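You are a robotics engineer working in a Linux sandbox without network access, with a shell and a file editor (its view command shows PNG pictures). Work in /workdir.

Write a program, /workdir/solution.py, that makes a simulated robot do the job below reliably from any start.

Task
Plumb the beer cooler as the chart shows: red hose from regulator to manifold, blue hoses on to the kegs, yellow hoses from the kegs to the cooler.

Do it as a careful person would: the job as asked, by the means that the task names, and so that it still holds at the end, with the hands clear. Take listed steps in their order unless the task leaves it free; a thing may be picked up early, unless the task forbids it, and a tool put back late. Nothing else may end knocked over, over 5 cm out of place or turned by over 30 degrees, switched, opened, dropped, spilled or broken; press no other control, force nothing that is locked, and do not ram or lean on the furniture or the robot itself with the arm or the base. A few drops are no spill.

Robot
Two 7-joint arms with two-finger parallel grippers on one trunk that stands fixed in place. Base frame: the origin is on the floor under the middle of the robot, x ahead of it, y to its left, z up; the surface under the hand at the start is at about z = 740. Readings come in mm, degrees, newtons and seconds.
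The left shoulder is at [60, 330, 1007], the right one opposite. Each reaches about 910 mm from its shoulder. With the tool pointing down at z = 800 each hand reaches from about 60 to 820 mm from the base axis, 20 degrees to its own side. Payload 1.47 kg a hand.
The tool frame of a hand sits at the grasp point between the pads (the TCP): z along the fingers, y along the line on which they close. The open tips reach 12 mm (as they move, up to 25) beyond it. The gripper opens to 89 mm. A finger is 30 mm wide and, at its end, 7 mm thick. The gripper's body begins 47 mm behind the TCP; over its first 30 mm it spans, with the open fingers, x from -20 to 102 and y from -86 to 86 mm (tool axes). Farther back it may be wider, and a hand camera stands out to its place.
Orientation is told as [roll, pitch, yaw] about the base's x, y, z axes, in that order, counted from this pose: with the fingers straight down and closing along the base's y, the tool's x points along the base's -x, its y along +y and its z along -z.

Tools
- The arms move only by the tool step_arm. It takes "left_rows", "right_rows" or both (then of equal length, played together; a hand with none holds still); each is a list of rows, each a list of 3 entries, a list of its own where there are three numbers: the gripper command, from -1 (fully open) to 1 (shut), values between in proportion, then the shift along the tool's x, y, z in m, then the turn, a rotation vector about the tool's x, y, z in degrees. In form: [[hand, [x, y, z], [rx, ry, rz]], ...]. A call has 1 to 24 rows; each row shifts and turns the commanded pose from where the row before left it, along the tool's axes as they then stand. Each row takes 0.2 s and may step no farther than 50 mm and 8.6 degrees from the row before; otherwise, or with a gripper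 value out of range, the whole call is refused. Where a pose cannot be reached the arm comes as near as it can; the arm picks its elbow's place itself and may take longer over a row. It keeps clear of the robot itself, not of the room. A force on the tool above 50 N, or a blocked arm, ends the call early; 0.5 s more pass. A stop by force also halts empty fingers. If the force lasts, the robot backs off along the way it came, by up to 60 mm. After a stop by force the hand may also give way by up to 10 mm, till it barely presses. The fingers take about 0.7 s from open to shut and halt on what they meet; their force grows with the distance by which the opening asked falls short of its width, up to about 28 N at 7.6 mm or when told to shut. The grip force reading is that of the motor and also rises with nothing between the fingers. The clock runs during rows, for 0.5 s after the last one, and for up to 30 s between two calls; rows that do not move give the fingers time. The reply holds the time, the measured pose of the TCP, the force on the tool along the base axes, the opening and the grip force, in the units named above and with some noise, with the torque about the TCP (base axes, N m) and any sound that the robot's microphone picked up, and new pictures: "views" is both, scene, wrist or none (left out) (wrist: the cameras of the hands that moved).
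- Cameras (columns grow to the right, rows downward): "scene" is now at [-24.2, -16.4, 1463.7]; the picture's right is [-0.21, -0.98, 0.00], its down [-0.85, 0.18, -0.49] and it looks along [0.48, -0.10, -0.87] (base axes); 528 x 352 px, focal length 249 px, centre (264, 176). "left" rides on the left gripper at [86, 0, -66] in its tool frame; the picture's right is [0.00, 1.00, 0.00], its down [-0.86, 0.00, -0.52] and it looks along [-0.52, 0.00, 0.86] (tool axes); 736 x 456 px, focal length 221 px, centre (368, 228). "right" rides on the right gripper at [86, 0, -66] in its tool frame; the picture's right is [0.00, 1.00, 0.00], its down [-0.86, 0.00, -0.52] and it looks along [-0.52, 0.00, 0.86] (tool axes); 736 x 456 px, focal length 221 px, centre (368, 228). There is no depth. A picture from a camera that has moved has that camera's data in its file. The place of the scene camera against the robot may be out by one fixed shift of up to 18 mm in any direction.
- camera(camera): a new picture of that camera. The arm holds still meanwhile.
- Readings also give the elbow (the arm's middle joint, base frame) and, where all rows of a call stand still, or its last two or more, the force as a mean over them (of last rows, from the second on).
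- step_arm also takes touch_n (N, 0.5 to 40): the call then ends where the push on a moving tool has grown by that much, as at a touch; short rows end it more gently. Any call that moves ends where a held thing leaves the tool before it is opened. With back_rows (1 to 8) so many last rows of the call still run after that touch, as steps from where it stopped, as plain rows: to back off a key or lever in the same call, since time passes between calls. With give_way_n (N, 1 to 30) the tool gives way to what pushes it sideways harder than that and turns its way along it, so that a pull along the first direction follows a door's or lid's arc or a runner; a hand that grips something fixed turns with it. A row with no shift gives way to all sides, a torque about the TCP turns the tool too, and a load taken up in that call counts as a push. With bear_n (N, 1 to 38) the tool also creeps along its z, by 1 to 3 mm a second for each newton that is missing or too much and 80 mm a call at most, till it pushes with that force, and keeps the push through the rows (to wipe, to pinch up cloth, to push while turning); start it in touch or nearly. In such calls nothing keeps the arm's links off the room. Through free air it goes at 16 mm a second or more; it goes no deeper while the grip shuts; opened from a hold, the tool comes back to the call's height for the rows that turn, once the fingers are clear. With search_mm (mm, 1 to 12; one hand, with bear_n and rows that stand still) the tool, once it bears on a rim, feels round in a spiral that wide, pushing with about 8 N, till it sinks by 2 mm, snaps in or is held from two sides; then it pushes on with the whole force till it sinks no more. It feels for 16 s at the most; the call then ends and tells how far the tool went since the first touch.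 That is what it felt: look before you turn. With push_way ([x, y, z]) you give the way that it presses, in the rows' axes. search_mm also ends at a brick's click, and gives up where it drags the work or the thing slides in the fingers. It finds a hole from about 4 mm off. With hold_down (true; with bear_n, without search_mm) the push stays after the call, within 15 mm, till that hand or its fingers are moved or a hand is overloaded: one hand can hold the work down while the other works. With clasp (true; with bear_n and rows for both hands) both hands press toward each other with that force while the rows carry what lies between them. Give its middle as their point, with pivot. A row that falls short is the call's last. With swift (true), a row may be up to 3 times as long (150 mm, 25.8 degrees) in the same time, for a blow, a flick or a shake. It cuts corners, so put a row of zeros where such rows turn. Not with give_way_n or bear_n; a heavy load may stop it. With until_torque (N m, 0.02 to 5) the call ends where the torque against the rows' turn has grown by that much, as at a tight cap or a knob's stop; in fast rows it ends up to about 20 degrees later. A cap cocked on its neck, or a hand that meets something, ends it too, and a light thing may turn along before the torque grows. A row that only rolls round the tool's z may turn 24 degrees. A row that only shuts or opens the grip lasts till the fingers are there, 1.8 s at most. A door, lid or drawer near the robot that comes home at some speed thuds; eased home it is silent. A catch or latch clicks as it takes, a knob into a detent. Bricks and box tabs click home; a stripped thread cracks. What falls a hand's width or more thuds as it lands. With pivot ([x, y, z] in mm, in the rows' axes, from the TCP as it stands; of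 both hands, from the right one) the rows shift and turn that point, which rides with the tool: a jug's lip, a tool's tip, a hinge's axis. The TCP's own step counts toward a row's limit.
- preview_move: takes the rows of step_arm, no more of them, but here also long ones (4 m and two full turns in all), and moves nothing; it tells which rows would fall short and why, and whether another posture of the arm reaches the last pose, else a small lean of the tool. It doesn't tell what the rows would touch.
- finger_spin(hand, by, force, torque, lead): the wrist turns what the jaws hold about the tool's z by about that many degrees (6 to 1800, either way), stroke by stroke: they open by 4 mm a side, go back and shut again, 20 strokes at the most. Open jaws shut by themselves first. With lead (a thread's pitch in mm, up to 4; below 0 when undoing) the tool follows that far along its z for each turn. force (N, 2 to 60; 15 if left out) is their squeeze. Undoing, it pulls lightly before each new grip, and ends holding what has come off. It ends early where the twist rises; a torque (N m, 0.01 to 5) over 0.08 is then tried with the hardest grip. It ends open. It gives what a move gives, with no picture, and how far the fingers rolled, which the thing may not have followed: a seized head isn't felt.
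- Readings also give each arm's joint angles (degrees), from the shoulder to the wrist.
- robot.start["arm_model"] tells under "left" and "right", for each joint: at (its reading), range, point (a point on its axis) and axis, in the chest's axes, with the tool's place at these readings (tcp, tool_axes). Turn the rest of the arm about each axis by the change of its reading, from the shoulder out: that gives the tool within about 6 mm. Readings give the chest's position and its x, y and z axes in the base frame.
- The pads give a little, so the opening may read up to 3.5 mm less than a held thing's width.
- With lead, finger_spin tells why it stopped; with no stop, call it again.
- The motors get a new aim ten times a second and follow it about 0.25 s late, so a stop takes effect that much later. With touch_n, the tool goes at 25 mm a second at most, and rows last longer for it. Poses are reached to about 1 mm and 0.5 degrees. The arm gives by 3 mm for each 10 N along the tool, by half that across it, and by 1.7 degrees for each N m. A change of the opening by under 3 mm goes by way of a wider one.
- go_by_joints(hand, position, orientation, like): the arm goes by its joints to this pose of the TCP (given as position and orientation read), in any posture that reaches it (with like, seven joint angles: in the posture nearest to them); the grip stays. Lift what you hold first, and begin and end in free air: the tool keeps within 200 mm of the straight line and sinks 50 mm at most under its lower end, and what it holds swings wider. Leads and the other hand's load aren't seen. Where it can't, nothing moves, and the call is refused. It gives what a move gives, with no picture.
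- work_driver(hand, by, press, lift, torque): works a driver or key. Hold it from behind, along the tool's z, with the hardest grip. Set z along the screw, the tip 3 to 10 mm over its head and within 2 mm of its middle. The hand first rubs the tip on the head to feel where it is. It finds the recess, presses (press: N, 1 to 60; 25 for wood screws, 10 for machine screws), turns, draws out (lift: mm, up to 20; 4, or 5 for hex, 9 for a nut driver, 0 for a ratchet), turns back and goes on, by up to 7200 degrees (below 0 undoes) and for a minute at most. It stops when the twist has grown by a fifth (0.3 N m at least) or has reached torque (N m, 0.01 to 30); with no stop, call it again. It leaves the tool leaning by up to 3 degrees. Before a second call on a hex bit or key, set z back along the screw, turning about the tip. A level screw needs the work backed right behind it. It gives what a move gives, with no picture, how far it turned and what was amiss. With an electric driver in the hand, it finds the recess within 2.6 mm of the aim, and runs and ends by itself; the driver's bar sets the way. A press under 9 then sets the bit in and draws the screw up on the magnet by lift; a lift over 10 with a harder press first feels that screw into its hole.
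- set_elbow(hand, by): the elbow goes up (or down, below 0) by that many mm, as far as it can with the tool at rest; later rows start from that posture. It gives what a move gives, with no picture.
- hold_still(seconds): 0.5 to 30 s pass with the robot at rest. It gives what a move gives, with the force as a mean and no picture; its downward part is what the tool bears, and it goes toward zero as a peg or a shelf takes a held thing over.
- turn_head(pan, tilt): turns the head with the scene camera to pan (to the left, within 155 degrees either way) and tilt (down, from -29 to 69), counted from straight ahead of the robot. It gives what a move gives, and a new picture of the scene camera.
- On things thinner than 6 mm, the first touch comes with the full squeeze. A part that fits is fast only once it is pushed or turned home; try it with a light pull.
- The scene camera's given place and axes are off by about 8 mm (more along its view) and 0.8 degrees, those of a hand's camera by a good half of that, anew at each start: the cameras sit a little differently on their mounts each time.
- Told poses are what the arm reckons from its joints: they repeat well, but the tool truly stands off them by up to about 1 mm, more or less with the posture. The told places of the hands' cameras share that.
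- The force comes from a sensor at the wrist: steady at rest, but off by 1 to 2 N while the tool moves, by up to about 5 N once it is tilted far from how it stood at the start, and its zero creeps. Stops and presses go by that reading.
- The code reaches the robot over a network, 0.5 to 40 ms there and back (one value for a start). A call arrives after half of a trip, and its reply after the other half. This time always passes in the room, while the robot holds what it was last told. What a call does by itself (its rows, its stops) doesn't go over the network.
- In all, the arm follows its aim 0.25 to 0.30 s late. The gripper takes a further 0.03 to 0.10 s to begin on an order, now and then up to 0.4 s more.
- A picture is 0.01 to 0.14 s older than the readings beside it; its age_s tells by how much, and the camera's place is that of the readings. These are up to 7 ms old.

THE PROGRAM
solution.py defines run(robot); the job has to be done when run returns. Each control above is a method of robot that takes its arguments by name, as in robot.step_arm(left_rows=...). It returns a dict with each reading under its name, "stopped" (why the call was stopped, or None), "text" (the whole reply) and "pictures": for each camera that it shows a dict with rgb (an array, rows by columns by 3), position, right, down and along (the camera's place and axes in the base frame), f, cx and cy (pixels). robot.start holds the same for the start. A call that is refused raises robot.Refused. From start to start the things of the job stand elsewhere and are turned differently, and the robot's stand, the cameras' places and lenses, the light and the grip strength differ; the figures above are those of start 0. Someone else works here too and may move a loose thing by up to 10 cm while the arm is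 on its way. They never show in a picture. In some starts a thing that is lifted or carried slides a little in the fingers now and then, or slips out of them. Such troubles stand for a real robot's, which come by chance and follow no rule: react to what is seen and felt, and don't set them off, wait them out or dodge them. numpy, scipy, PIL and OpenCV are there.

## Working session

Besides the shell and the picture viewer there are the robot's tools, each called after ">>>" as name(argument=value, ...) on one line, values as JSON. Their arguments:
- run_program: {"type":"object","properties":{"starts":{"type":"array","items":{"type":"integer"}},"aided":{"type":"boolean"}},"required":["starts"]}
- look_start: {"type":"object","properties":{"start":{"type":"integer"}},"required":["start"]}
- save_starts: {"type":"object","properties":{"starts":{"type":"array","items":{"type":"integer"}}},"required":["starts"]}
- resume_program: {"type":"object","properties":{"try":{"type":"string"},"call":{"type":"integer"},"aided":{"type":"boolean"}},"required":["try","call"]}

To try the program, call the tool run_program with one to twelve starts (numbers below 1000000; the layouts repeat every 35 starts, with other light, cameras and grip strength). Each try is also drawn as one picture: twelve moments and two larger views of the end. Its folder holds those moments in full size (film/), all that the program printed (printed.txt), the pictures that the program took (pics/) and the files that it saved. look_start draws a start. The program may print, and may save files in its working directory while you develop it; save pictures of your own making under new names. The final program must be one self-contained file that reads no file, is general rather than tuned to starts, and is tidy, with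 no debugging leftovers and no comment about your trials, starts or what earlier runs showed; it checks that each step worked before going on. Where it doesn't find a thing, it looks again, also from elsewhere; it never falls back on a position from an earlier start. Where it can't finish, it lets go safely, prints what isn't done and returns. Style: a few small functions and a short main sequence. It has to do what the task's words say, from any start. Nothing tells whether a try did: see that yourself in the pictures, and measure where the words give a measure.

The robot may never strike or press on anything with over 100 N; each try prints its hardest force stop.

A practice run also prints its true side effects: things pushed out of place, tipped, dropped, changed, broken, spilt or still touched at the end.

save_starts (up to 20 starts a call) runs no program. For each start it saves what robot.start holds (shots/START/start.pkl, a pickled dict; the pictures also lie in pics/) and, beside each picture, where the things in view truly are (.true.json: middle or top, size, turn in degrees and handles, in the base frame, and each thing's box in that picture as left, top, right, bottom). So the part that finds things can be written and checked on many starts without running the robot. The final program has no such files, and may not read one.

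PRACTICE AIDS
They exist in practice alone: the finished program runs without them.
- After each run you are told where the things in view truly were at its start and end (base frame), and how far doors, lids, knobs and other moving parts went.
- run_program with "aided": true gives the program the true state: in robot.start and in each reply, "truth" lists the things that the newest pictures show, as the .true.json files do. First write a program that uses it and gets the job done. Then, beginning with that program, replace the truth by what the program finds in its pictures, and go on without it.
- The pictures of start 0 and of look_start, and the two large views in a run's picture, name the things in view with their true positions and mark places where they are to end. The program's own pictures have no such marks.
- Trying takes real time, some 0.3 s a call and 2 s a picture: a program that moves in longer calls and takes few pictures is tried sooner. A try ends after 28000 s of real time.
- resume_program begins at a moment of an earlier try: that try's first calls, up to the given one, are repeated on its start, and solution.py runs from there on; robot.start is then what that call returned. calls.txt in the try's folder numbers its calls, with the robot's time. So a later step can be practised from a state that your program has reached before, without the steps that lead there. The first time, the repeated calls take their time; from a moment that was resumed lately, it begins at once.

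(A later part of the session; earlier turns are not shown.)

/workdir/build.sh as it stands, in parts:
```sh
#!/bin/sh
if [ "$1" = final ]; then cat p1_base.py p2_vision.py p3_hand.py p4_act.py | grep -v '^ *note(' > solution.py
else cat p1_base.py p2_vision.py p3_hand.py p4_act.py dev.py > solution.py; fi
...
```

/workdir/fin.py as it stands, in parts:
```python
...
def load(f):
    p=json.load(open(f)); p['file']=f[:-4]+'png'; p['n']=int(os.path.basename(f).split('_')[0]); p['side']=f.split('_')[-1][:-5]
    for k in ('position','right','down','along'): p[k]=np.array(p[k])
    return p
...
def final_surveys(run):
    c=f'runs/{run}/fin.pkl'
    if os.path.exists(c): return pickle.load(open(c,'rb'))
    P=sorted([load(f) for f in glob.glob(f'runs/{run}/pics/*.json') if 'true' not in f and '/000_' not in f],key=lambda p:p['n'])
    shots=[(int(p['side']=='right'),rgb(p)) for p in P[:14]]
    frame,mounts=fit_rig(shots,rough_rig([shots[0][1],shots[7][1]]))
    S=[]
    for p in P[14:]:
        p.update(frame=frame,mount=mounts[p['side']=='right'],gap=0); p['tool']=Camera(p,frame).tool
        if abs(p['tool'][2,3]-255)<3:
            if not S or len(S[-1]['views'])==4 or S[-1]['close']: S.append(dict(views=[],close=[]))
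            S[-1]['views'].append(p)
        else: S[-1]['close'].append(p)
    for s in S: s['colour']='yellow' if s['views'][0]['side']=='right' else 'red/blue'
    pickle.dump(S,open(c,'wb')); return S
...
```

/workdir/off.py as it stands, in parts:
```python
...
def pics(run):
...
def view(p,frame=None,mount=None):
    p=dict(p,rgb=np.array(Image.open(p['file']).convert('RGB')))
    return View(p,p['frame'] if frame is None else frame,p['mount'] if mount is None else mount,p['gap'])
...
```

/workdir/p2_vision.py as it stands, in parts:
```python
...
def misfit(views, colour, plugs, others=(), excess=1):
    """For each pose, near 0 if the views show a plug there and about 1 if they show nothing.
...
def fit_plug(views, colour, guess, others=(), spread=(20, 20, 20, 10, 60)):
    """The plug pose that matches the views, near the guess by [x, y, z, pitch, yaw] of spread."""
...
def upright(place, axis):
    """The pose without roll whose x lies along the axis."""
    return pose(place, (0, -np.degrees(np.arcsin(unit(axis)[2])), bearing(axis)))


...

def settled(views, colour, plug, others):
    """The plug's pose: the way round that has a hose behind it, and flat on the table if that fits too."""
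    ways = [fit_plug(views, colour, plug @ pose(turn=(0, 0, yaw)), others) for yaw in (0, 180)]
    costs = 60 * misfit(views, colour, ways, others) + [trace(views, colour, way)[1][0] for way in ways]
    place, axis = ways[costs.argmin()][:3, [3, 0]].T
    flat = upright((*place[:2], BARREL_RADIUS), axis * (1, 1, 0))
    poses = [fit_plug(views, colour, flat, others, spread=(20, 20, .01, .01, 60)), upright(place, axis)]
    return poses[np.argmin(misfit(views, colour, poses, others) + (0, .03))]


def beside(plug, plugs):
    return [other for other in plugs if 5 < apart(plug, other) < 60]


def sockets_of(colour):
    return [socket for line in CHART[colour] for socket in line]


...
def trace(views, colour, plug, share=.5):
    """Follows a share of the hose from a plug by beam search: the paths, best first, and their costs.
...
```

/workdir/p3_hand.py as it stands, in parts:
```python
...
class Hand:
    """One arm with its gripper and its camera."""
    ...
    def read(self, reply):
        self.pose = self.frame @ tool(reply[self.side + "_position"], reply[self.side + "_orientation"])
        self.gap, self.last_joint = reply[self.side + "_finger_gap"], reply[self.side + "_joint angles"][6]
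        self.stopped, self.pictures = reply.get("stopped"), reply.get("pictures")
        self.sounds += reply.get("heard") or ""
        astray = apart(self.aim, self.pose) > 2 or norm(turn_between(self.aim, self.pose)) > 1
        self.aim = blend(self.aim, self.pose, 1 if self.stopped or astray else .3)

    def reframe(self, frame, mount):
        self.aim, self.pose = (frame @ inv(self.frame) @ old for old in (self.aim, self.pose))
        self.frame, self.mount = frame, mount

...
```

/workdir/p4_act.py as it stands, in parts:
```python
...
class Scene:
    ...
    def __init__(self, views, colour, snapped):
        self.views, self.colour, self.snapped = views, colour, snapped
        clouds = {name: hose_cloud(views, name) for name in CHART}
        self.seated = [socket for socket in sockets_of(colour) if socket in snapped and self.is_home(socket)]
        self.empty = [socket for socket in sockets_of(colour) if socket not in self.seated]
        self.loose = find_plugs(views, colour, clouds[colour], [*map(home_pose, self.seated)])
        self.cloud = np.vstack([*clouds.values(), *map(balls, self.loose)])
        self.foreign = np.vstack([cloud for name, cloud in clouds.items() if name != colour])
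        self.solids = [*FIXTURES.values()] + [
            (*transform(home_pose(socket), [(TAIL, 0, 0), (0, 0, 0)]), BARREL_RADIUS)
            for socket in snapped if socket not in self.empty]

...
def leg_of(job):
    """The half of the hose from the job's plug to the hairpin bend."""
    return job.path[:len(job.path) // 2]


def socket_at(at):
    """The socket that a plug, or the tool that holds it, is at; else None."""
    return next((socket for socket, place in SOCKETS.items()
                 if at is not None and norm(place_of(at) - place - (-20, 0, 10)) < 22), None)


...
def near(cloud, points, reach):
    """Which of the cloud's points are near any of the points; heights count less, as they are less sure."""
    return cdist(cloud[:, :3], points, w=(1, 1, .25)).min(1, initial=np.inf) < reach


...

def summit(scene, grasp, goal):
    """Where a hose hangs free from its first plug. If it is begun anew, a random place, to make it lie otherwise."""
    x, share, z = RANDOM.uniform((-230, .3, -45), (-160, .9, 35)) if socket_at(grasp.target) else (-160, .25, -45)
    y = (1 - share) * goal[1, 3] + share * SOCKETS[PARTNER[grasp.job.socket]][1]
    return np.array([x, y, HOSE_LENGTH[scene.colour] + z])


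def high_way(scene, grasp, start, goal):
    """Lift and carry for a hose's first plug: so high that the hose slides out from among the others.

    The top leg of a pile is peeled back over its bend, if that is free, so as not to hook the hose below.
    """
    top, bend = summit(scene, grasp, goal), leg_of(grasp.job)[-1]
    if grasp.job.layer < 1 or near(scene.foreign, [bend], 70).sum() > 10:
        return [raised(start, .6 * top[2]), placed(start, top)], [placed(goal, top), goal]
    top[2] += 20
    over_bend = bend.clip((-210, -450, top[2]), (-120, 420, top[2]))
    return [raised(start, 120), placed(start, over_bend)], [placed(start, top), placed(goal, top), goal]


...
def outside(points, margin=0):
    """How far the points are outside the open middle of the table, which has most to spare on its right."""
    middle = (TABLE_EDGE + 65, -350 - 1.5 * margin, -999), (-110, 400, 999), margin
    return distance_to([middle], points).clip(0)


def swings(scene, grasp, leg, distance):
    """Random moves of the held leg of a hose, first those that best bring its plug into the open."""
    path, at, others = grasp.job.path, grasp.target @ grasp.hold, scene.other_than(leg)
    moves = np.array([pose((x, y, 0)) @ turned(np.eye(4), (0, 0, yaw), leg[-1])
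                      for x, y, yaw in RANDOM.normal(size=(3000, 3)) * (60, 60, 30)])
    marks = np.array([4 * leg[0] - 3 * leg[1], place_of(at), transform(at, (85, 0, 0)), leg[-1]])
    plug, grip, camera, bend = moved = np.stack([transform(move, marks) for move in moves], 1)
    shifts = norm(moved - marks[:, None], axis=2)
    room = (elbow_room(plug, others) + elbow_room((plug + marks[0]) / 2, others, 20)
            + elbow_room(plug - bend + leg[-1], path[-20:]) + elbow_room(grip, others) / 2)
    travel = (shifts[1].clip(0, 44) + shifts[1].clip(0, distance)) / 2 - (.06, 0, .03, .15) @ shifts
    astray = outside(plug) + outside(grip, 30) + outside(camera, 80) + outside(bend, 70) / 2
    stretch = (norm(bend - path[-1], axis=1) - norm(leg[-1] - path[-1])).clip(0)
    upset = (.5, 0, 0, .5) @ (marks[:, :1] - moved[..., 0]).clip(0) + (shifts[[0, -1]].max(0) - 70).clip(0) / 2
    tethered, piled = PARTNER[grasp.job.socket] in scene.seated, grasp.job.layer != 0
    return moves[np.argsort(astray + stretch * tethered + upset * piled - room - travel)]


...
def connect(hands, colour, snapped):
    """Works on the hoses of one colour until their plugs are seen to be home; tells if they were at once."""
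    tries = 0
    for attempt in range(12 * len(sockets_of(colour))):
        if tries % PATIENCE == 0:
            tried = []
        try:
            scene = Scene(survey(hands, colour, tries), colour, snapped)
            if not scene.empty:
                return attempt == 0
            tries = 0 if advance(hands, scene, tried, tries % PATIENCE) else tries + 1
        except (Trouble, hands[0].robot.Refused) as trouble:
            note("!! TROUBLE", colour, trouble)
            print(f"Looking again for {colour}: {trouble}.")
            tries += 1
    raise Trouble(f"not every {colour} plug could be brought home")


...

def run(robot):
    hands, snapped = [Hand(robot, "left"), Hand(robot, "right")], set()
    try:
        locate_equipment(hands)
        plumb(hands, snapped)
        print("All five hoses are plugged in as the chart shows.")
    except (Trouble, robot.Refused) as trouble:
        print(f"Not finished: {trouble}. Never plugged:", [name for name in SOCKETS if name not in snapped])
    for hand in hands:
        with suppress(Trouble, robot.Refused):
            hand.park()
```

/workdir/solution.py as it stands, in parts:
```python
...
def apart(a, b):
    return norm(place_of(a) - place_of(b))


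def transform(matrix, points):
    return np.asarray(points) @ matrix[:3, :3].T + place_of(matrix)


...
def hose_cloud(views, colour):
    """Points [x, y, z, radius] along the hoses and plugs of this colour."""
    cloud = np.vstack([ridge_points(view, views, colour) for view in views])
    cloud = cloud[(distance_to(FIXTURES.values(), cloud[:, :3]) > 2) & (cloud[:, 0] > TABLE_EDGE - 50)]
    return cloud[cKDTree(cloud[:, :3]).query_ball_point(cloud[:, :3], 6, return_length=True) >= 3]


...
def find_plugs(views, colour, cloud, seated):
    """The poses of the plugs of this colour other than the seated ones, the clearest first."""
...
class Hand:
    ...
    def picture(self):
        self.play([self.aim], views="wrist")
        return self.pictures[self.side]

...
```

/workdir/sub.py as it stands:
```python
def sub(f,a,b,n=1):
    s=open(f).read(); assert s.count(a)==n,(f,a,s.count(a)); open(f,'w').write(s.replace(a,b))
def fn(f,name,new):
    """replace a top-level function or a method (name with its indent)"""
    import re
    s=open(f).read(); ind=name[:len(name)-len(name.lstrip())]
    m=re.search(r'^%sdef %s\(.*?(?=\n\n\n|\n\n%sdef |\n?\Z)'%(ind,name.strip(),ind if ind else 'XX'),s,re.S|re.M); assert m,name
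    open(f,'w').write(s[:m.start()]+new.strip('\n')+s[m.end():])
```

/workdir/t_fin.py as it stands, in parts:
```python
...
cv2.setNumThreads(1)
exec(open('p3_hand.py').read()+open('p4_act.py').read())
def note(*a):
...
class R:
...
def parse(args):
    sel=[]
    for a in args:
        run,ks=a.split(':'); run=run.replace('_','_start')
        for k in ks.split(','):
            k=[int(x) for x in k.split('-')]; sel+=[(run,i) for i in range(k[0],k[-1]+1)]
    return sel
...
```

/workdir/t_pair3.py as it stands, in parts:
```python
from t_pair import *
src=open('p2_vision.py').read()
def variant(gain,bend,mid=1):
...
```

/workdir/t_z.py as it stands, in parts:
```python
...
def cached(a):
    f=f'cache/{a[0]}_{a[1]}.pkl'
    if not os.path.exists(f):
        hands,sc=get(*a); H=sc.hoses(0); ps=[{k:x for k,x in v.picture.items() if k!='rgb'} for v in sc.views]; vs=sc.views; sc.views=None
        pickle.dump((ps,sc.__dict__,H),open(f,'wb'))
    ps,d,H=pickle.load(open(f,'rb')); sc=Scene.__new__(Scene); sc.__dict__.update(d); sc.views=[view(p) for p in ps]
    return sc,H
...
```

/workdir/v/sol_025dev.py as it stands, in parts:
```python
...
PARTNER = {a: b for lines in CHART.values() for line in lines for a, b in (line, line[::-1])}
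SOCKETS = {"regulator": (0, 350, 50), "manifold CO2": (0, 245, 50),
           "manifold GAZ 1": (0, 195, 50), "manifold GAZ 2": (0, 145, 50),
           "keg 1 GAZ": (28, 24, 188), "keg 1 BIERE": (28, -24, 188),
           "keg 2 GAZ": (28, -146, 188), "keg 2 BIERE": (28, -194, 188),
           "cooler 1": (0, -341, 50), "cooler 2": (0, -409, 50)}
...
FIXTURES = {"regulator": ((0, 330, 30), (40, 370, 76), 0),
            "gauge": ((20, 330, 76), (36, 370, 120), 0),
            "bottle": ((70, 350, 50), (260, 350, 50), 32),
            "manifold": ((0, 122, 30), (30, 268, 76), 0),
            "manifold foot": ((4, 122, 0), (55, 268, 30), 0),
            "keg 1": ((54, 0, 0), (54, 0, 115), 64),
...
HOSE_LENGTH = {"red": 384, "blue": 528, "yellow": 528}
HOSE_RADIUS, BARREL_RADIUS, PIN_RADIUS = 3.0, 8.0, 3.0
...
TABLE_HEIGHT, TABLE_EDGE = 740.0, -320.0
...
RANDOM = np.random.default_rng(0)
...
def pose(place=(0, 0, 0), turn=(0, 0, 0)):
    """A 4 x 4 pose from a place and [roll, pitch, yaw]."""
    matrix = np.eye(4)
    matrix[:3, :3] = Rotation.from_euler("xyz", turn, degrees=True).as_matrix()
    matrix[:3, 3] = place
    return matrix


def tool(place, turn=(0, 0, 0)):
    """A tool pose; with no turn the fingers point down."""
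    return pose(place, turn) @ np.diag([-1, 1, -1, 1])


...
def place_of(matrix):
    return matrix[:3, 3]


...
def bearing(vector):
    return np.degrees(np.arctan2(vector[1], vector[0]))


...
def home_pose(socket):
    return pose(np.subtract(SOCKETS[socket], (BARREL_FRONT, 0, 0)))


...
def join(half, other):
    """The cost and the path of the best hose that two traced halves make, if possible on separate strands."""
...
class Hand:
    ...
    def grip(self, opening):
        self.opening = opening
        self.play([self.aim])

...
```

View /workdir/v/m.png

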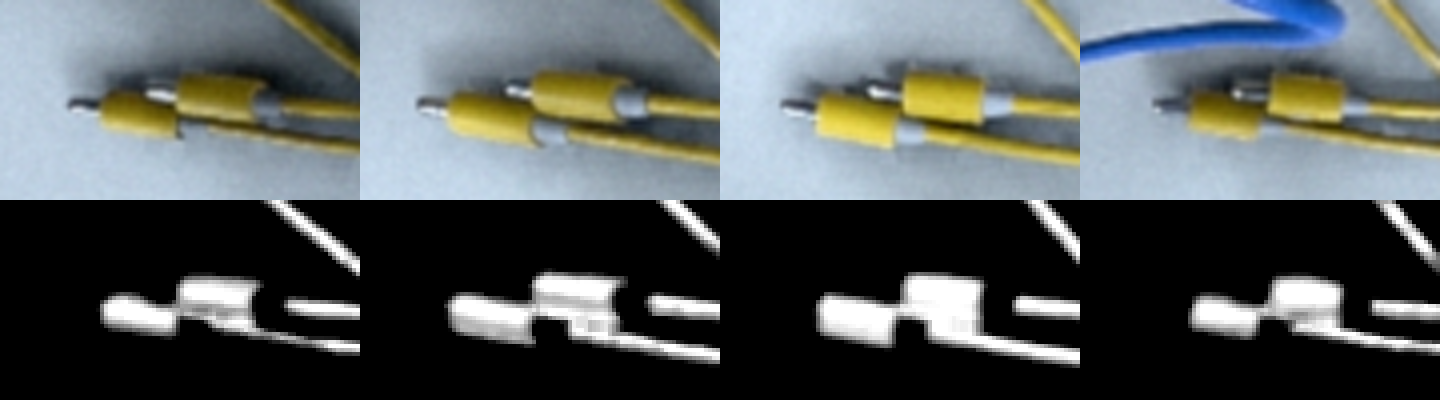

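```bash
cd /workdir && python3 - <<'E'
from sub import *
fn('p2_vision.py','settled','''
def settled(views, colour, plug, others):
    """The plug's pose: turned so that it has a hose behind it, and flat on the table if that fits too."""
    guesses = [plug, plug @ pose(turn=(0, 0, 180))]
    if misfit(views, colour, [plug], others)[0] > .2:
        guesses += [pose((*plug[:2, 3], BARREL_RADIUS), (0, 0, yaw)) for yaw in range(30, 360, 60)]
    ways = [fit_plug(views, colour, guess, others) for guess in guesses]
    costs = 60 * misfit(views, colour, ways, others) + [trace(views, colour, way)[1][0] for way in ways]
    place, axis = ways[costs.argmin()][:3, [3, 0]].T
    flat = upright((*place[:2], BARREL_RADIUS), axis * (1, 1, 0))
    poses = [fit_plug(views, colour, flat, others, spread=(20, 20, .01, .01, 60)), upright(place, axis)]
    return poses[np.argmin(misfit(views, colour, poses, others) + (0, .03))]
''')
fn('p4_act.py','summit','''
def summit(scene, grasp, goal):
    """Where a hose hangs free from its first plug.

    If it is begun anew, a random place to make it lie otherwise: farther in if it hangs over the table's edge.
    """
    bounds = ((-130, .3, 0), (-70, .9, 40)) if scene.overhangs else ((-230, .3, -45), (-160, .9, 35))
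    x, share, z = RANDOM.uniform(*bounds) if socket_at(grasp.target) else (-160, .25, -45)
    y = (1 - share) * goal[1, 3] + share * SOCKETS[PARTNER[grasp.job.socket]][1]
    return np.array([x, y, HOSE_LENGTH[scene.colour] + z])
''')
sub('p4_act.py','''        self.solids = [*FIXTURES''','''        self.overhangs = sum((clouds[colour][:, 0] < TABLE_EDGE + 10) & (clouds[colour][:, 2] < 60)) > 2
        self.solids = [*FIXTURES''')
sub('p4_act.py','''    astray = outside(plug) + outside(grip, 30) + outside(camera, 80) + outside(bend, 70) / 2
''','''    astray = (outside(plug) + outside(grip, 30) + outside(camera, 80)
              + outside(bend, 0 if scene.overhangs else 70) / 2)
''')
sub('p4_act.py','''    tethered, piled = PARTNER[grasp.job.socket] in scene.seated, grasp.job.layer != 0
    return moves[np.argsort(astray + stretch * tethered + upset * piled - room - travel)]''','''    tethered, delicate = PARTNER[grasp.job.socket] in scene.seated, grasp.job.layer != 0 or scene.overhangs
    return moves[np.argsort(astray + stretch * tethered + upset * delicate - room - travel)]''')
E
mv cache cache_old; mkdir cache
OMP_NUM_THREADS=1 python3 t_pl.py 028_174:9,10,11,12,13 028_118:22,48,50 2>&1 | tail -8;  python3 - <<'E'
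import pickle,glob
from t_z import *
for f in sorted(glob.glob('cache/*')):
    ps,d,H=pickle.load(open(f,'rb')); print(f,d['overhangs'],[(*place_of(p).round().astype(int).tolist(),round(bearing(p[:3,0]))) for p in d['loose']])
E
```

```text
('028_start174', 9) r lay_aside 20 cooler 1
('028_start174', 11) r lay_aside 16 cooler 1
('028_start118', 48) l lay_aside 28 cooler 2
cache/028_start118_22.pkl True []
cache/028_start118_48.pkl True [(-345, -261, 8, -138)]
cache/028_start118_50.pkl True [(-345, -267, 8, -135)]
cache/028_start174_10.pkl False [(-303, -210, 8, 124), (-73, -190, 8, 44), (-146, -156, 9, 90)]
cache/028_start174_11.pkl False [(-73, -190, 8, 44), (-303, -210, 8, 124), (-146, -154, 8, 83), (-138, -185, 8, 85)]
cache/028_start174_12.pkl True [(-347, -192, 8, 129), (-350, -214, 1, 155)]
cache/028_start174_13.pkl False []
cache/028_start174_9.pkl True [(-47, -168, 8, 37), (-313, -205, 8, 128), (-114, -122, 10, 86)]
```

View /workdir/v/m.png

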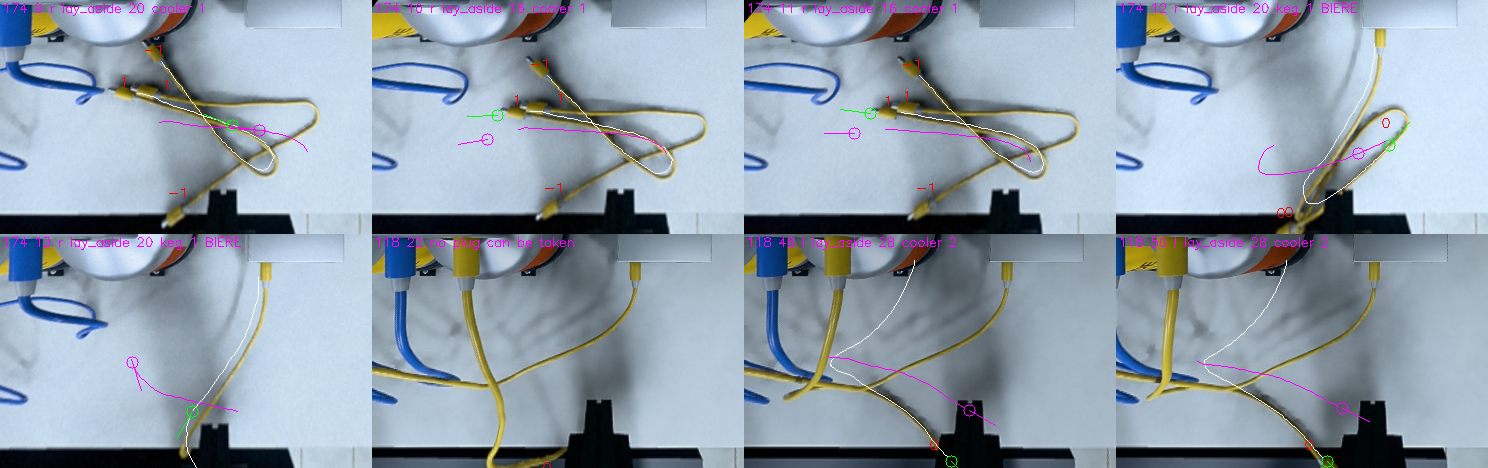

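```bash
cd /workdir && cp v/p4_028.py p4_act.py && python3 - <<'E'
from sub import *
fn('p4_act.py','summit','''
def summit(scene, grasp, goal):
    """Where a hose hangs free from its first plug.

    If it is begun anew, a random place to make it lie otherwise: farther in if it hangs over the table's edge.
    """
    overhangs = grasp.job.path[:, 0].min() < TABLE_EDGE + 15
    bounds = ((-130, .3, 0), (-70, .9, 40)) if overhangs else ((-230, .3, -45), (-160, .9, 35))
    x, share, z = RANDOM.uniform(*bounds) if socket_at(grasp.target) else (-160, .25, -45)
    y = (1 - share) * goal[1, 3] + share * SOCKETS[PARTNER[grasp.job.socket]][1]
    return np.array([x, y, HOSE_LENGTH[scene.colour] + z])
''')
sub('p4_act.py','''    tethered, piled = PARTNER[grasp.job.socket] in scene.seated, grasp.job.layer != 0
    return moves[np.argsort(astray + stretch * tethered + upset * piled - room - travel)]''','''    inward = (grip[:, 0] - at[0, 3]).clip(None, 70)
    tethered, piled = PARTNER[grasp.job.socket] in scene.seated, grasp.job.layer != 0
    overhangs = any(loose[0, 3] < TABLE_EDGE for loose in scene.loose)
    return moves[np.argsort(astray + stretch * tethered + upset * piled - inward * overhangs - room - travel)]''')
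E
OMP_NUM_THREADS=1 python3 t_pl.py 028_174:9,12 028_118:48,50 2>&1 | tail -8; cp v/m.png v/m1.png; F=2 OMP_NUM_THREADS=1 python3 -u t_pl.py 028_174:13,15 028_118:22,30 | tail; python3 -c "
from PIL import Image
import numpy as np
Image.fromarray(np.vstack([np.array(Image.open(f)) for f in ('v/m1.png','v/m.png')])).save('v/m.png')"
```

```text
('028_start174', 12) r lay_aside 20 keg 1 BIERE
('028_start118', 48) l lay_aside 28 cooler 2
('028_start174', 9) r lay_aside 20 cooler 1
('028_start118', 50) l lay_aside 28 cooler 2
('028_start174', 13) r plug_in 28 cooler 1 [-94.37 -63.58 533.97]
('028_start174', 15) r plug_in 28 cooler 1 [-103.02 -207.41  550.85]
('028_start118', 22) r plug_in 28 keg 2 BIERE [-126.45 -363.94  564.77]
('028_start118', 30) no plug can be taken
```

View /workdir/v/m.png

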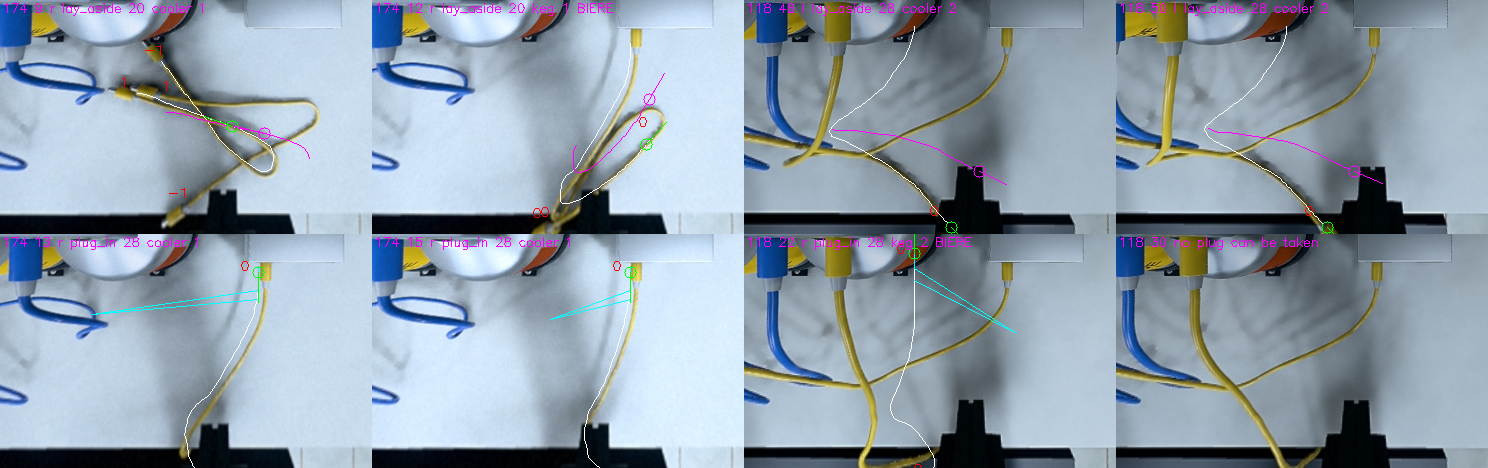

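```bash
cd /workdir && cat > t_d.py <<'E'
from t_z import *
def one(a):
    sc,H=cached(a); out=[a[1],sc.seated,[place_of(p).round() for p in sc.loose]]
    for s in ('keg 1 BIERE','keg 2 BIERE','cooler 1'):
        plug = fit_plug(sc.views, sc.colour, home_pose(s), spread=(5, .5, .2, 1, 1))
        out+=[s,'%.1f %.2f'%(home_pose(s)[0,3]-plug[0,3],misfit(sc.views,sc.colour,[plug],excess=0)[0])]
    out+=['y0 %.0f'%sc.views[0].tool[1,3]]
    return ' '.join(map(str,out))
if __name__=='__main__': print('\n'.join(Pool(2).map(one,parse(sys.argv[1:]),1)))
E
OMP_NUM_THREADS=1 python3 t_d.py 028_118:29,30,31,32,35,36,37,38
```

```text
29 ['keg 1 BIERE', 'cooler 1', 'keg 2 BIERE'] [] keg 1 BIERE -0.6 0.13 keg 2 BIERE -0.5 0.05 cooler 1 0.5 0.08 y0 -290
30 ['keg 1 BIERE', 'cooler 1', 'keg 2 BIERE'] [array([-8., 52., 74.])] keg 1 BIERE -0.4 0.13 keg 2 BIERE -0.4 0.06 cooler 1 0.7 0.08 y0 -313
31 ['keg 1 BIERE', 'cooler 1', 'keg 2 BIERE'] [array([-11.,  74.,  66.])] keg 1 BIERE -0.6 0.13 keg 2 BIERE -0.5 0.06 cooler 1 0.5 0.08 y0 -341
32 ['keg 1 BIERE', 'cooler 1', 'keg 2 BIERE'] [] keg 1 BIERE -0.5 0.12 keg 2 BIERE -0.3 0.06 cooler 1 -0.4 0.11 y0 -247
35 ['keg 1 BIERE', 'cooler 1', 'keg 2 BIERE'] [array([  4., -16.,   8.])] keg 1 BIERE -0.6 0.10 keg 2 BIERE -0.2 0.05 cooler 1 0.0 0.09 y0 -234
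36 ['keg 1 BIERE', 'cooler 1', 'keg 2 BIERE'] [array([  7., -26.,   8.])] keg 1 BIERE -0.5 0.09 keg 2 BIERE -0.2 0.05 cooler 1 0.4 0.08 y0 -224
37 ['keg 1 BIERE', 'cooler 1', 'keg 2 BIERE'] [array([-13.,  44.,  84.])] keg 1 BIERE -0.6 0.13 keg 2 BIERE -0.4 0.06 cooler 1 0.6 0.09 y0 -314
38 ['keg 1 BIERE', 'cooler 1', 'keg 2 BIERE'] [] keg 1 BIERE -0.5 0.11 keg 2 BIERE -0.2 0.05 cooler 1 -0.3 0.11 y0 -244
```

```bash
cd /workdir; python3 - <<'E'
import json,glob
print(list(json.load(open('runs/028_start118/pics/602_right.json')).items())[-4:])
L=[l.split() for l in open('runs/028_start118/calls.txt') if l[0].isdigit()]
t=[float(l[1]) for l in L]; n=[int(l[0]) for l in L]
k=0;i=40
while i<len(L)-8:
    if all(.65<t[i+2*j]-t[i+2*j-1]<.95 for j in range(4)) and all(1.3<t[i+2*j+1]-t[i+2*j]<3.5 for j in range(3)):
        if 19<=k<=25: print(k,n[i],t[i],[l[3][0] for l in L[i-3:i+12]])
        k+=1;i+=7
    else: i+=1
E
```

```text
[('f', 220.8), ('cx', 368.0), ('cy', 228.0), ('age_s', 0.029)]
19 494 1427.4 ['s', 'g', 's', 's', 's', 's', 's', 's', 's', 's', 'p', 's', 'g', 's', 'g']
20 520 1510.4 ['s', 'g', 's', 's', 's', 's', 's', 's', 's', 's', 'p', 's', 's', 's', 's']
21 546 1593.0 ['s', 'g', 's', 's', 's', 's', 's', 's', 's', 's', 's', 'g', 's', 's', 's']
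22 554 1610.9 ['s', 's', 's', 'g', 's', 's', 's', 's', 's', 's', 's', 's', 's', 'g', 's']
23 564 1629.9 ['s', 's', 's', 'g', 's', 's', 's', 's', 's', 's', 's', 's', 'p', 's', 's']
24 590 1707.3 ['s', 's', 's', 'g', 's', 's', 's', 's', 's', 's', 's', 's', 'p', 's', 's']
25 617 1781.7 ['s', 'g', 's', 's', 's', 's', 's', 's', 's', 's', 's', 'g', 's', 's', 's']
```

```bash
cd /workdir && cat > x_res.py <<'E'
import pickle,sys
st={}
for run,t,extra in (('028_start174',901,['cooler 1']),('028_start118',1626,['cooler 1','keg 1 BIERE','keg 2 BIERE'])):
    S=pickle.load(open(f'runs/{run}/fin.pkl','rb')); l=S[0]['views'][0]; r=next(s for s in S if s['colour']=='yellow')['views'][0]
    st[t]=(l['frame'].tolist(),[l['mount'].tolist(),r['mount'].tolist()],extra)
src=''.join(open(f).read() for f in 'p1_base.py p2_vision.py p3_hand.py p4_act.py'.split())
src+='''
ST=%r
def run(robot):
    frame,mounts,extra=ST[min(ST,key=lambda t:abs(t-robot.start['time']))]
    hands=[Hand(robot,'left'),Hand(robot,'right')]; _S['frame']=np.array(frame)
    for h,m in zip(hands,mounts): h.reframe(np.array(frame),np.array(m))
    snapped={*sockets_of('red'),*sockets_of('blue'),*extra}
    try: connect(hands,'yellow',snapped); print('done')
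    except Trouble as e: print(e)
'''%st
open('solution.py','w').write(src.replace('12 * len(sockets_of(colour))','14')+open('dev.py').read())
E
python3 x_res.py && python3 -m py_compile solution.py; sed -n '314p' runs/028_start174/calls.txt; sed -n '562p' runs/028_start118/calls.txt
```

```text
314 901.4 s go_by_joints
562 1622.1 s step_arm
```

>>> resume_program(try="028_start174", call=314)

```text
start 174: the program ran to its end; ended at 2025 s after 432 calls; force stops 0; side effects: set yellow hose is still touched; picture: runs/029_start174/film.png
truly, at the start (base frame, mm): red hose middle [518.0, 185.0, 744.0]; red hose plug middle [450.0, 84.0, 748.0], turned -18.0 degrees; red hose plug middle [487.0, 63.0, 748.0], turned 129.0 degrees; blue hose middle [463.0, -10.0, 744.0]; blue hose plug middle [505.0, -123.0, 748.0], turned 77.0 degrees; blue hose plug middle [542.0, -143.0, 748.0], turned 110.0 degrees; blue hose middle [333.0, 178.0, 744.0]; blue hose plug middle [311.0, 21.0, 748.0], turned 153.0 degrees; blue hose plug middle [353.0, 21.0, 748.0], turned 37.0 degrees; yellow hose middle [384.0, -315.0, 747.0]; yellow hose plug middle [437.0, -168.0, 748.0], turned -35.0 degrees; yellow hose plug middle [505.0, -216.0, 750.0], turned -140.0 degrees; yellow hose middle [373.0, -371.0, 745.0]; yellow hose plug middle [237.0, -253.0, 748.0], turned -170.0 degrees; yellow hose plug middle [440.0, -204.0, 749.0], turned -122.0 degrees
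truly, at the end (base frame, mm): red hose middle [421.0, 241.0, 768.0]; blue hose middle [482.0, -95.0, 810.0]; blue hose plug middle [566.0, -196.0, 928.0], turned 86.0 degrees; blue hose middle [419.0, 24.0, 819.0]; blue hose plug middle [566.0, -26.0, 928.0], turned 98.0 degrees; yellow hose middle [303.0, -350.0, 726.0]; yellow hose plug middle [538.0, -391.0, 790.0], turned -87.0 degrees; yellow hose middle [394.0, -269.0, 841.0]; yellow hose plug middle [314.0, -268.0, 956.0], turned 28.0 degrees; yellow hose plug middle [336.0, -125.0, 748.0], turned -152.0 degrees
Looking again for yellow: the hoses cannot be told apart.
Looking again for yellow: no plug can be taken.
Looking again for yellow: the hoses cannot be told apart.
not every yellow plug could be brought home
```

>>> resume_program(try="028_start118", call=562)

```text
start 118: the program ran to its end; ended at 2307 s after 244 calls; force stops 0; side effects: set yellow hose is still touched; picture: runs/030_start118/film.png
truly, at the start (base frame, mm): red hose middle [363.0, 218.0, 744.0]; red hose plug middle [387.0, 95.0, 748.0], turned 40.0 degrees; red hose plug middle [425.0, 112.0, 748.0], turned 87.0 degrees; blue hose middle [276.0, 100.0, 756.0]; blue hose plug middle [393.0, -5.0, 748.0], turned 36.0 degrees; blue hose plug middle [404.0, 13.0, 748.0], turned 107.0 degrees; blue hose middle [214.0, 269.0, 744.0]; blue hose plug middle [224.0, 111.0, 748.0], turned -170.0 degrees; blue hose plug middle [266.0, 120.0, 748.0], turned -170.0 degrees; yellow hose middle [342.0, -182.0, 744.0]; yellow hose plug middle [319.0, -23.0, 748.0], turned 19.0 degrees; yellow hose plug middle [361.0, -28.0, 748.0], turned 90.0 degrees; yellow hose middle [302.0, -311.0, 744.0]; yellow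 hose plug middle [258.0, -158.0, 748.0], turned 35.0 degrees; yellow hose plug middle [299.0, -152.0, 748.0], turned 118.0 degrees
truly, at the end (base frame, mm): red hose middle [370.0, 298.0, 768.0]; red hose plug middle [488.0, 245.0, 790.0], turned -91.0 degrees; red hose plug middle [488.0, 350.0, 790.0], turned 120.0 degrees; blue hose middle [383.0, -26.0, 818.0]; blue hose plug middle [488.0, 144.0, 790.0], turned 94.0 degrees; blue hose plug middle [516.0, -146.0, 928.0], turned -77.0 degrees; blue hose middle [369.0, 75.0, 820.0]; blue hose plug middle [516.0, 24.0, 928.0], turned 102.0 degrees; blue hose plug middle [488.0, 195.0, 790.0], turned 90.0 degrees; yellow hose middle [388.0, -161.0, 816.0]; yellow hose plug middle [516.0, -24.0, 928.0], turned 89.0 degrees; yellow hose plug middle [488.0, -340.0, 790.0], turned 88.0 degrees; yellow hose middle [248.0, -392.0, 702.0]; yellow hose plug middle [488.0, -409.0, 790.0], turned 90.0 degrees; yellow hose plug middle [157.0, -386.0, 473.0], turned 86.0 degrees
Looking again for yellow: no plug can be taken.
Looking again for yellow: no plug can be taken.
Looking again for yellow: no plug can be taken.
Looking again for yellow: stopped in row 13 (right hand): the force on the tool changed by as much as was asked; the commanded pose now lies on the row's line, as far along as the tool got.
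Looking again for yellow: no plug can be taken.
Looking again for yellow: no plug can be taken.
Looking again for yellow: stopped in row 19 (right hand): the force on the tool changed by as much as was asked; the commanded pose now lies on the row's line, as far along as the tool got.
Looking again for yellow: no plug can be taken.
Looking again for yellow: no plug can be taken.
Looking again for yellow: stopped in row 13 (right hand): the force on the tool changed by as much as was asked; the commanded pose now lies on the row's line, as far along as the tool got.
Looking again for yellow: no plug can be taken.
not every yellow plug could be brought home
```

```bash
cd /workdir && cp v/sol_028.py solution.py; for r in 029_start174 030_start118; do echo == $r; grep -n "^==\|TROUBLE\|STOP\|HEARD" runs/$r/log.txt | sed 's/STOP stopped in row/ST/; s/(right hand).*//; s/it sank.*//' | cut -c1-175; done; python3 story3.py 029_174:0-13 030_118:2-12
```

```text
== 029_start174
21:== right yellow keg 1 BIERE DRAG <-204.4 -365.2 3.5|0.0 0.0 -45.6> 6.00 <0.0 0.0 21.5|0.0 0.0 180.0> 20 4 layer 0 <-139.5 -239.9 55.0|0.0 0.0 -139.4>
77:== left yellow keg 1 BIERE DRAG <-323.9 -235.3 5.6|0.0 0.0 -145.6> 6.00 <0.0 0.0 19.4|0.0 0.0 0.0> 20 5 layer 0 <-198.9 -126.8 55.0|0.0 0.0 167.2>
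87:   #56 t1037 L 6 touch_n <-196.9 -127.4 33.6|0.2 0.2 167.2> F [0.6, 0.4, 4.3] gap 9.3 J [-95, 151, 31] ST 6 (left hand): the force on the tool changed by as much as was ask
112:== right yellow cooler 1 INSERT <-14.0 -341.0 50.0|0.0 0.0 0.0> 16.00 <-10.1 0.0 19.8|0.0 -9.0 0.0> 28 0 layer 0 <-24.1 -341.0 69.8|0.0 -9.0 0.0>
121:   #79 t1103 R 7 <-53.7 -339.7 99.8|-0.1 -8.9 -2.2> F [0.3, -0.1, -0.1] gap 16.0 J [90, -77, -133] HEARD pop
129:   #86 t1142 R 4 bear_n search_mm <-22.0 -340.8 69.9|-0.5 -4.1 -0.2> F [-0.6, 0.5, -1.2] gap 16.0 J [97, -82, -137] HEARD snap ST 4 
178:== right yellow keg 1 BIERE DRAG <-276.7 -263.6 22.6|0.0 0.0 166.0> 6.00 <0.0 -3.9 15.5|-14.0 0.0 180.0> 20 9 layer 0 <-187.8 -198.2 68.1|-14.0 0.0 -43.1>
206:!! TROUBLE yellow the hoses cannot be told apart
232:== right yellow cooler 1 INSERT <-14.0 -341.0 50.0|0.0 0.0 0.0> 16.00 <-10.1 0.0 19.8|0.0 -9.0 0.0> 22 0 layer 0 <-24.1 -341.0 69.8|0.0 -9.0 0.0>
241:   #157 t1320 R 6 <-53.3 -340.7 99.0|-0.1 -9.1 -0.7> F [0.4, 0.3, -1.1] gap 16.0 J [89, -78, -135] HEARD pop
248:   #163 t1355 R 4 bear_n search_mm <-23.4 -340.3 70.0|-1.9 -7.6 -0.1> F [-1.0, -0.2, -0.1] gap 16.0 J [95, -83, -136] HEARD snap ST 4 
270:== right yellow keg 1 BIERE DRAG <-133.9 -358.9 5.4|0.0 0.0 -16.6> 6.00 <0.0 0.0 19.6|0.0 0.0 180.0> 20 4 layer 0 <-141.3 -265.0 55.0|0.0 0.0 -134.9>
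333:!! TROUBLE yellow no plug can be taken
357:== right yellow cooler 1 INSERT <-14.0 -341.0 50.0|0.0 0.0 0.0> 16.00 <-10.1 0.0 19.8|0.0 -9.0 0.0> 22 0 layer 0 <-24.1 -341.0 69.8|0.0 -9.0 0.0>
366:   #240 t1540 R 6 <-53.1 -339.8 99.1|0.3 -9.2 -2.3> F [0.0, -0.2, -1.1] gap 16.0 J [89, -78, -133] HEARD pop
374:   #247 t1575 R 4 bear_n search_mm <-22.4 -340.6 70.2|-1.0 -7.6 -0.3> F [-2.0, -0.1, -0.8] gap 16.0 J [95, -82, -136] HEARD snap ST 4 
433:== left yellow keg 1 BIERE DRAG <-324.7 -291.5 12.5|0.0 0.0 178.6> 6.00 <0.0 -3.9 15.5|14.0 0.0 0.0> 20 35 layer 0 <-210.8 -254.2 58.0|14.0 -0.0 85.4>
441:   #285 t1658 L 24 touch_n <-325.9 -288.4 28.9|14.2 -0.2 -165.4> F [-1.2, 0.9, 2.9] gap 9.3 J [-80, 149, 70] ST 3 (left hand): the held thing left the tool; the commanded 
461:!! TROUBLE yellow the hoses cannot be told apart
556:== right yellow keg 1 BIERE DRAG <-229.1 -258.4 8.7|0.0 0.0 -154.2> 6.00 <0.0 0.0 16.3|0.0 0.0 0.0> 20 22 layer 0 <-138.5 -192.3 55.0|0.0 0.0 129.9>
591:== right yellow cooler 1 INSERT <-14.0 -341.0 50.0|0.0 0.0 0.0> 16.00 <-10.1 0.0 19.8|0.0 -9.0 0.0> 28 0 layer 0 <-24.1 -341.0 69.8|0.0 -9.0 0.0>
600:   #374 t1851 R 7 <-52.6 -340.4 99.1|-0.1 -8.9 -1.1> F [0.5, -0.2, -1.7] gap 16.0 J [90, -78, -134] HEARD pop
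608:   #381 t1888 R 4 bear_n search_mm <-20.9 -340.9 69.4|-0.6 -2.1 -0.1> F [-0.3, 0.2, -1.5] gap 15.7 J [99, -82, -137] HEARD snap ST 4 
671:== right yellow keg 1 BIERE DRAG <-286.9 -318.2 3.7|0.0 0.0 -169.8> 6.00 <0.0 0.0 21.3|0.0 0.0 180.0> 12 41 layer 0 <-184.5 -179.9 55.0|0.0 0.0 54.2>
678:   #426 t1999 R 6 touch_n <-286.3 -317.4 25.1|0.1 0.1 6.2> F [1.1, -0.1, 0.1] gap 12.2 J [0, -19, 175] ST 6 
682:   #430 t2014 R 6 touch_n <-184.6 -179.5 30.1|0.0 0.0 54.1> F [0.7, -0.9, 0.4] gap 5.1 J [20, -2, 144] ST 6 
== 030_start118
18:!! TROUBLE yellow no plug can be taken
35:!! TROUBLE yellow no plug can be taken
52:!! TROUBLE yellow no plug can be taken
71:== right yellow keg 2 BIERE INSERT <14.0 -194.0 188.0|0.0 0.0 0.0> 16.00 <-7.0 0.0 18.5|0.0 0.0 180.0> 28 0 layer 0 <7.0 -194.0 206.5|0.0 0.0 180.0>
79:   #50 t1736 R 6 <-18.0 -194.4 236.4|0.0 0.0 -180.0> F [0.2, -0.1, -1.2] gap 15.6 J [-87, 111, 31] HEARD pop
80:   #51 t1745 R 20 touch_n <-43.1 -269.1 418.8|0.1 -0.1 -180.0> F [-4.3, 0.3, -8.1] gap 15.6 J [-95, 125, 29] ST 13 
81:   #52 t1747 R 24 touch_n <-43.5 -267.8 421.2|0.2 -0.2 -179.9> F [-4.7, 0.6, -8.7] gap 15.6 J [-95, 125, 29] ST 4 
85:   #56 t1765 R 8 touch_n <-44.0 -268.3 27.9|0.0 -0.1 -180.0> F [0.5, 0.6, 1.3] gap 15.6 J [-61, 66, 40] ST 8 
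88:!! TROUBLE yellow stopped in row 13 
107:== right yellow cooler 2 INSERT <-46.8 -268.4 10.6|0.0 12.7 -5.6> 16.00 <-10.1 0.0 19.8|0.0 -9.0 0.0> 28 0 layer 0 <-24.1 -409.0 69.8|0.0 -9.0 0.0>
122:   #82 t1852 R 4 bear_n search_mm <-23.0 -408.2 70.0|0.3 -7.3 0.0> F [0.1, 0.5, -0.4] gap 15.9 J [-95, 97, -138] HEARD snap ST 4 
141:!! TROUBLE yellow no plug can be taken
157:!! TROUBLE yellow no plug can be taken
180:== right yellow cooler 2 INSERT <-14.0 -409.0 50.0|0.0 0.0 0.0> 16.00 <-10.1 0.0 19.8|0.0 -9.0 0.0> 28 0 layer 0 <-24.1 -409.0 69.8|0.0 -9.0 0.0>
189:   #126 t1965 R 6 <-54.4 -408.2 99.0|0.0 -8.9 -0.7> F [-0.1, 0.0, -0.9] gap 15.9 J [15, -28, 171] HEARD pop
190:   #127 t1980 R 24 touch_n <-64.8 -331.3 431.5|-0.1 -8.7 -0.1> F [-3.4, -1.0, -5.6] gap 15.9 J [-13, 9, 175] ST 19 
191:   #128 t1983 R 24 touch_n <-70.4 -331.6 453.2|-0.2 -7.3 -0.1> F [-3.6, -1.1, -7.1] gap 15.9 J [-14, 9, 175] ST 10 
195:   #132 t2002 R 15 touch_n <-71.1 -335.0 67.8|-0.3 -7.7 -0.6> F [-1.1, -2.9, 2.7] gap 15.9 J [-23, 23, 176] ST 9 
198:!! TROUBLE yellow stopped in row 19 
218:== right yellow keg 2 BIERE INSERT <-54.9 -360.5 8.0|0.0 0.0 -5.5> 16.00 <-10.1 0.0 19.8|0.0 9.0 180.0> 28 0 layer 0 <3.9 -194.0 207.8|0.0 9.0 180.0>
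233:   #159 t2088 R 4 bear_n search_mm <5.0 -193.4 208.1|0.1 6.8 -179.5> F [-0.1, 1.1, -1.2] gap 15.9 J [-90, 111, 29] HEARD snap ST 4 
251:!! TROUBLE yellow no plug can be taken
267:!! TROUBLE yellow no plug can be taken
286:== right yellow keg 2 BIERE INSERT <14.0 -194.0 188.0|0.0 0.0 0.0> 16.00 <-7.0 0.0 18.5|0.0 0.0 180.0> 28 0 layer 0 <7.0 -194.0 206.5|0.0 0.0 180.0>
294:   #199 t2168 R 6 <-18.4 -193.6 236.8|0.0 -0.1 179.9> F [-0.6, 0.0, -0.6] gap 15.9 J [-87, 111, 31] HEARD pop
295:   #200 t2178 R 20 touch_n <-60.2 -268.6 424.6|0.0 0.0 179.9> F [-3.2, 0.4, -6.1] gap 15.6 J [-97, 129, 31] ST 13 
296:   #201 t2180 R 24 touch_n <-61.9 -267.3 430.3|0.3 -0.2 -180.0> F [-4.6, 1.0, -8.1] gap 15.6 J [-97, 129, 31] ST 6 
300:   #205 t2199 R 10 touch_n <-61.4 -267.3 28.2|0.2 -0.1 -180.0> F [0.0, -0.2, 1.0] gap 15.6 J [-65, 70, 42] ST 10 
303:!! TROUBLE yellow stopped in row 13 
324:== right yellow cooler 2 INSERT <-56.3 -262.4 11.9|0.0 17.2 0.1> 16.00 <-10.1 0.0 19.8|0.0 -9.0 0.0> 28 0 layer 0 <-24.1 -409.0 69.8|0.0 -9.0 0.0>
339:   #231 t2278 R 4 bear_n search_mm <-23.1 -408.0 69.1|0.0 -7.3 0.1> F [-0.6, 0.3, -0.1] gap 15.9 J [-95, 97, -138] HEARD snap ST 4 
358:!! TROUBLE yellow no plug can be takenTraceback (most recent call last):
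  File "/workdir/story3.py", line 14, in <module>
    im=top(view(P[ns[int(os.environ.get('V',0))]]),y1=y1,y0=y1-640,x1=70,s=s).copy(); px=lambda x,y:(int((y1-y)*s),int((70-x)*s))
                ~^^^^^^^^^^^^^^^^^^^^^^^^^^^^^^^^
KeyError: 6
```

View /workdir/v/m.png

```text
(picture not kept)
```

```bash
cd /workdir && python3 - <<'E'
from sub import *
fn('p4_act.py','summit','''
def dangles(grasp):
    """Whether the plug is in a socket while its hose hangs over the table's edge."""
    return socket_at(grasp.target) and grasp.job.path[:, 0].min() < TABLE_EDGE + 15


def summit(scene, grasp, goal):
    """Where a hose hangs free from its first plug. If it is begun anew, a random place, to make it lie otherwise."""
    bounds = ((-120, .3, -20), (-70, .9, 15)) if dangles(grasp) else ((-230, .3, -45), (-160, .9, 35))
    x, share, z = RANDOM.uniform(*bounds) if socket_at(grasp.target) else (-160, .25, -45)
    y = (1 - share) * goal[1, 3] + share * SOCKETS[PARTNER[grasp.job.socket]][1]
    return np.array([x, y, HOSE_LENGTH[scene.colour] + z])
''')
sub('p4_act.py','''so as not to hook the hose below.
    """
    top, bend = summit(scene, grasp, goal), leg_of(grasp.job)[-1]
    if grasp.job.layer < 1 or near(scene.foreign, [bend], 70).sum() > 10:''','''so as not to hook the hose below.
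    A dangling hose is drawn up the same way, so that its end does not catch under the table.
    """
    top, bend = summit(scene, grasp, goal), leg_of(grasp.job)[-1]
    if not dangles(grasp) and (grasp.job.layer < 1 or near(scene.foreign, [bend], 70).sum() > 10):''')
E
sed -i "s/'14'/'6'/" x_res.py; python3 x_res.py && python3 -m py_compile solution.py
cat > t_set.py <<'E'
# old vs new settled() on surveys with close plugs
from t_z import *
import re
g=trace.__globals__; new=g['settled']
src=open('v/p2_028.py').read(); exec(re.search(r'def settled.*?\n\n\n',src,re.S).group(0),g); old=g['settled']
def one(a):
    run,k,col,ns=a; P=pics(run); V=[view(P[n]) for n in ns]; cl=hose_cloud(V,col)
    cands=pc(V,col,cl); g['plug_candidates']=lambda *x:cands; R=[]
    for f in (old,new):
        g['settled']=f; g['RANDOM']=np.random.default_rng(0); R.append(find_plugs(V,col,cl,[]))
    T={tuple(t['centre']) for v in V for t in v.picture['truth'] or [] if t['name']==col+' hose plug'}
    T=transform(V[0].picture['frame'],np.array(list(T)))
    err=lambda p:norm(T-transform(p,(2,0,0)),axis=1).min()
    d=lambda p:'(%.0f %.0f %.0f y%.0f e%.1f)'%(*place_of(p),bearing(p[:3,0]),err(p))
    print(run[9:],k,col,*[d(p)+'->'+d(q) for p,q in zip(*R) if apart(p,q)>1.5 or p[:3,0]@q[:3,0]<.97],flush=True)
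pc=plug_candidates
if __name__=='__main__':
    sel=[]
    for r in sorted(glob.glob('runs/025_*')):
        for k,t in enumerate(open(r+'/log.txt').read().split('SURVEY')[1:]):
            if any(float(m)>.2 for m in re.findall(r' mis ([0-9.]+)',t)): sel.append((r[5:],k,t.split()[0],[int(n) for n in re.findall(r'V(\d+)',t.split('\n')[0])]))
    print(len(sel),flush=True); import random; random.seed(1); random.shuffle(sel); Pool(2).map(one,sel[:60],1)
E
OMP_NUM_THREADS=1 nohup python3 t_set.py > v/set.txt 2>&1 &
sleep 45; cat v/set.txt
```

```text
36
154 11 blue
169 15 yellow
```

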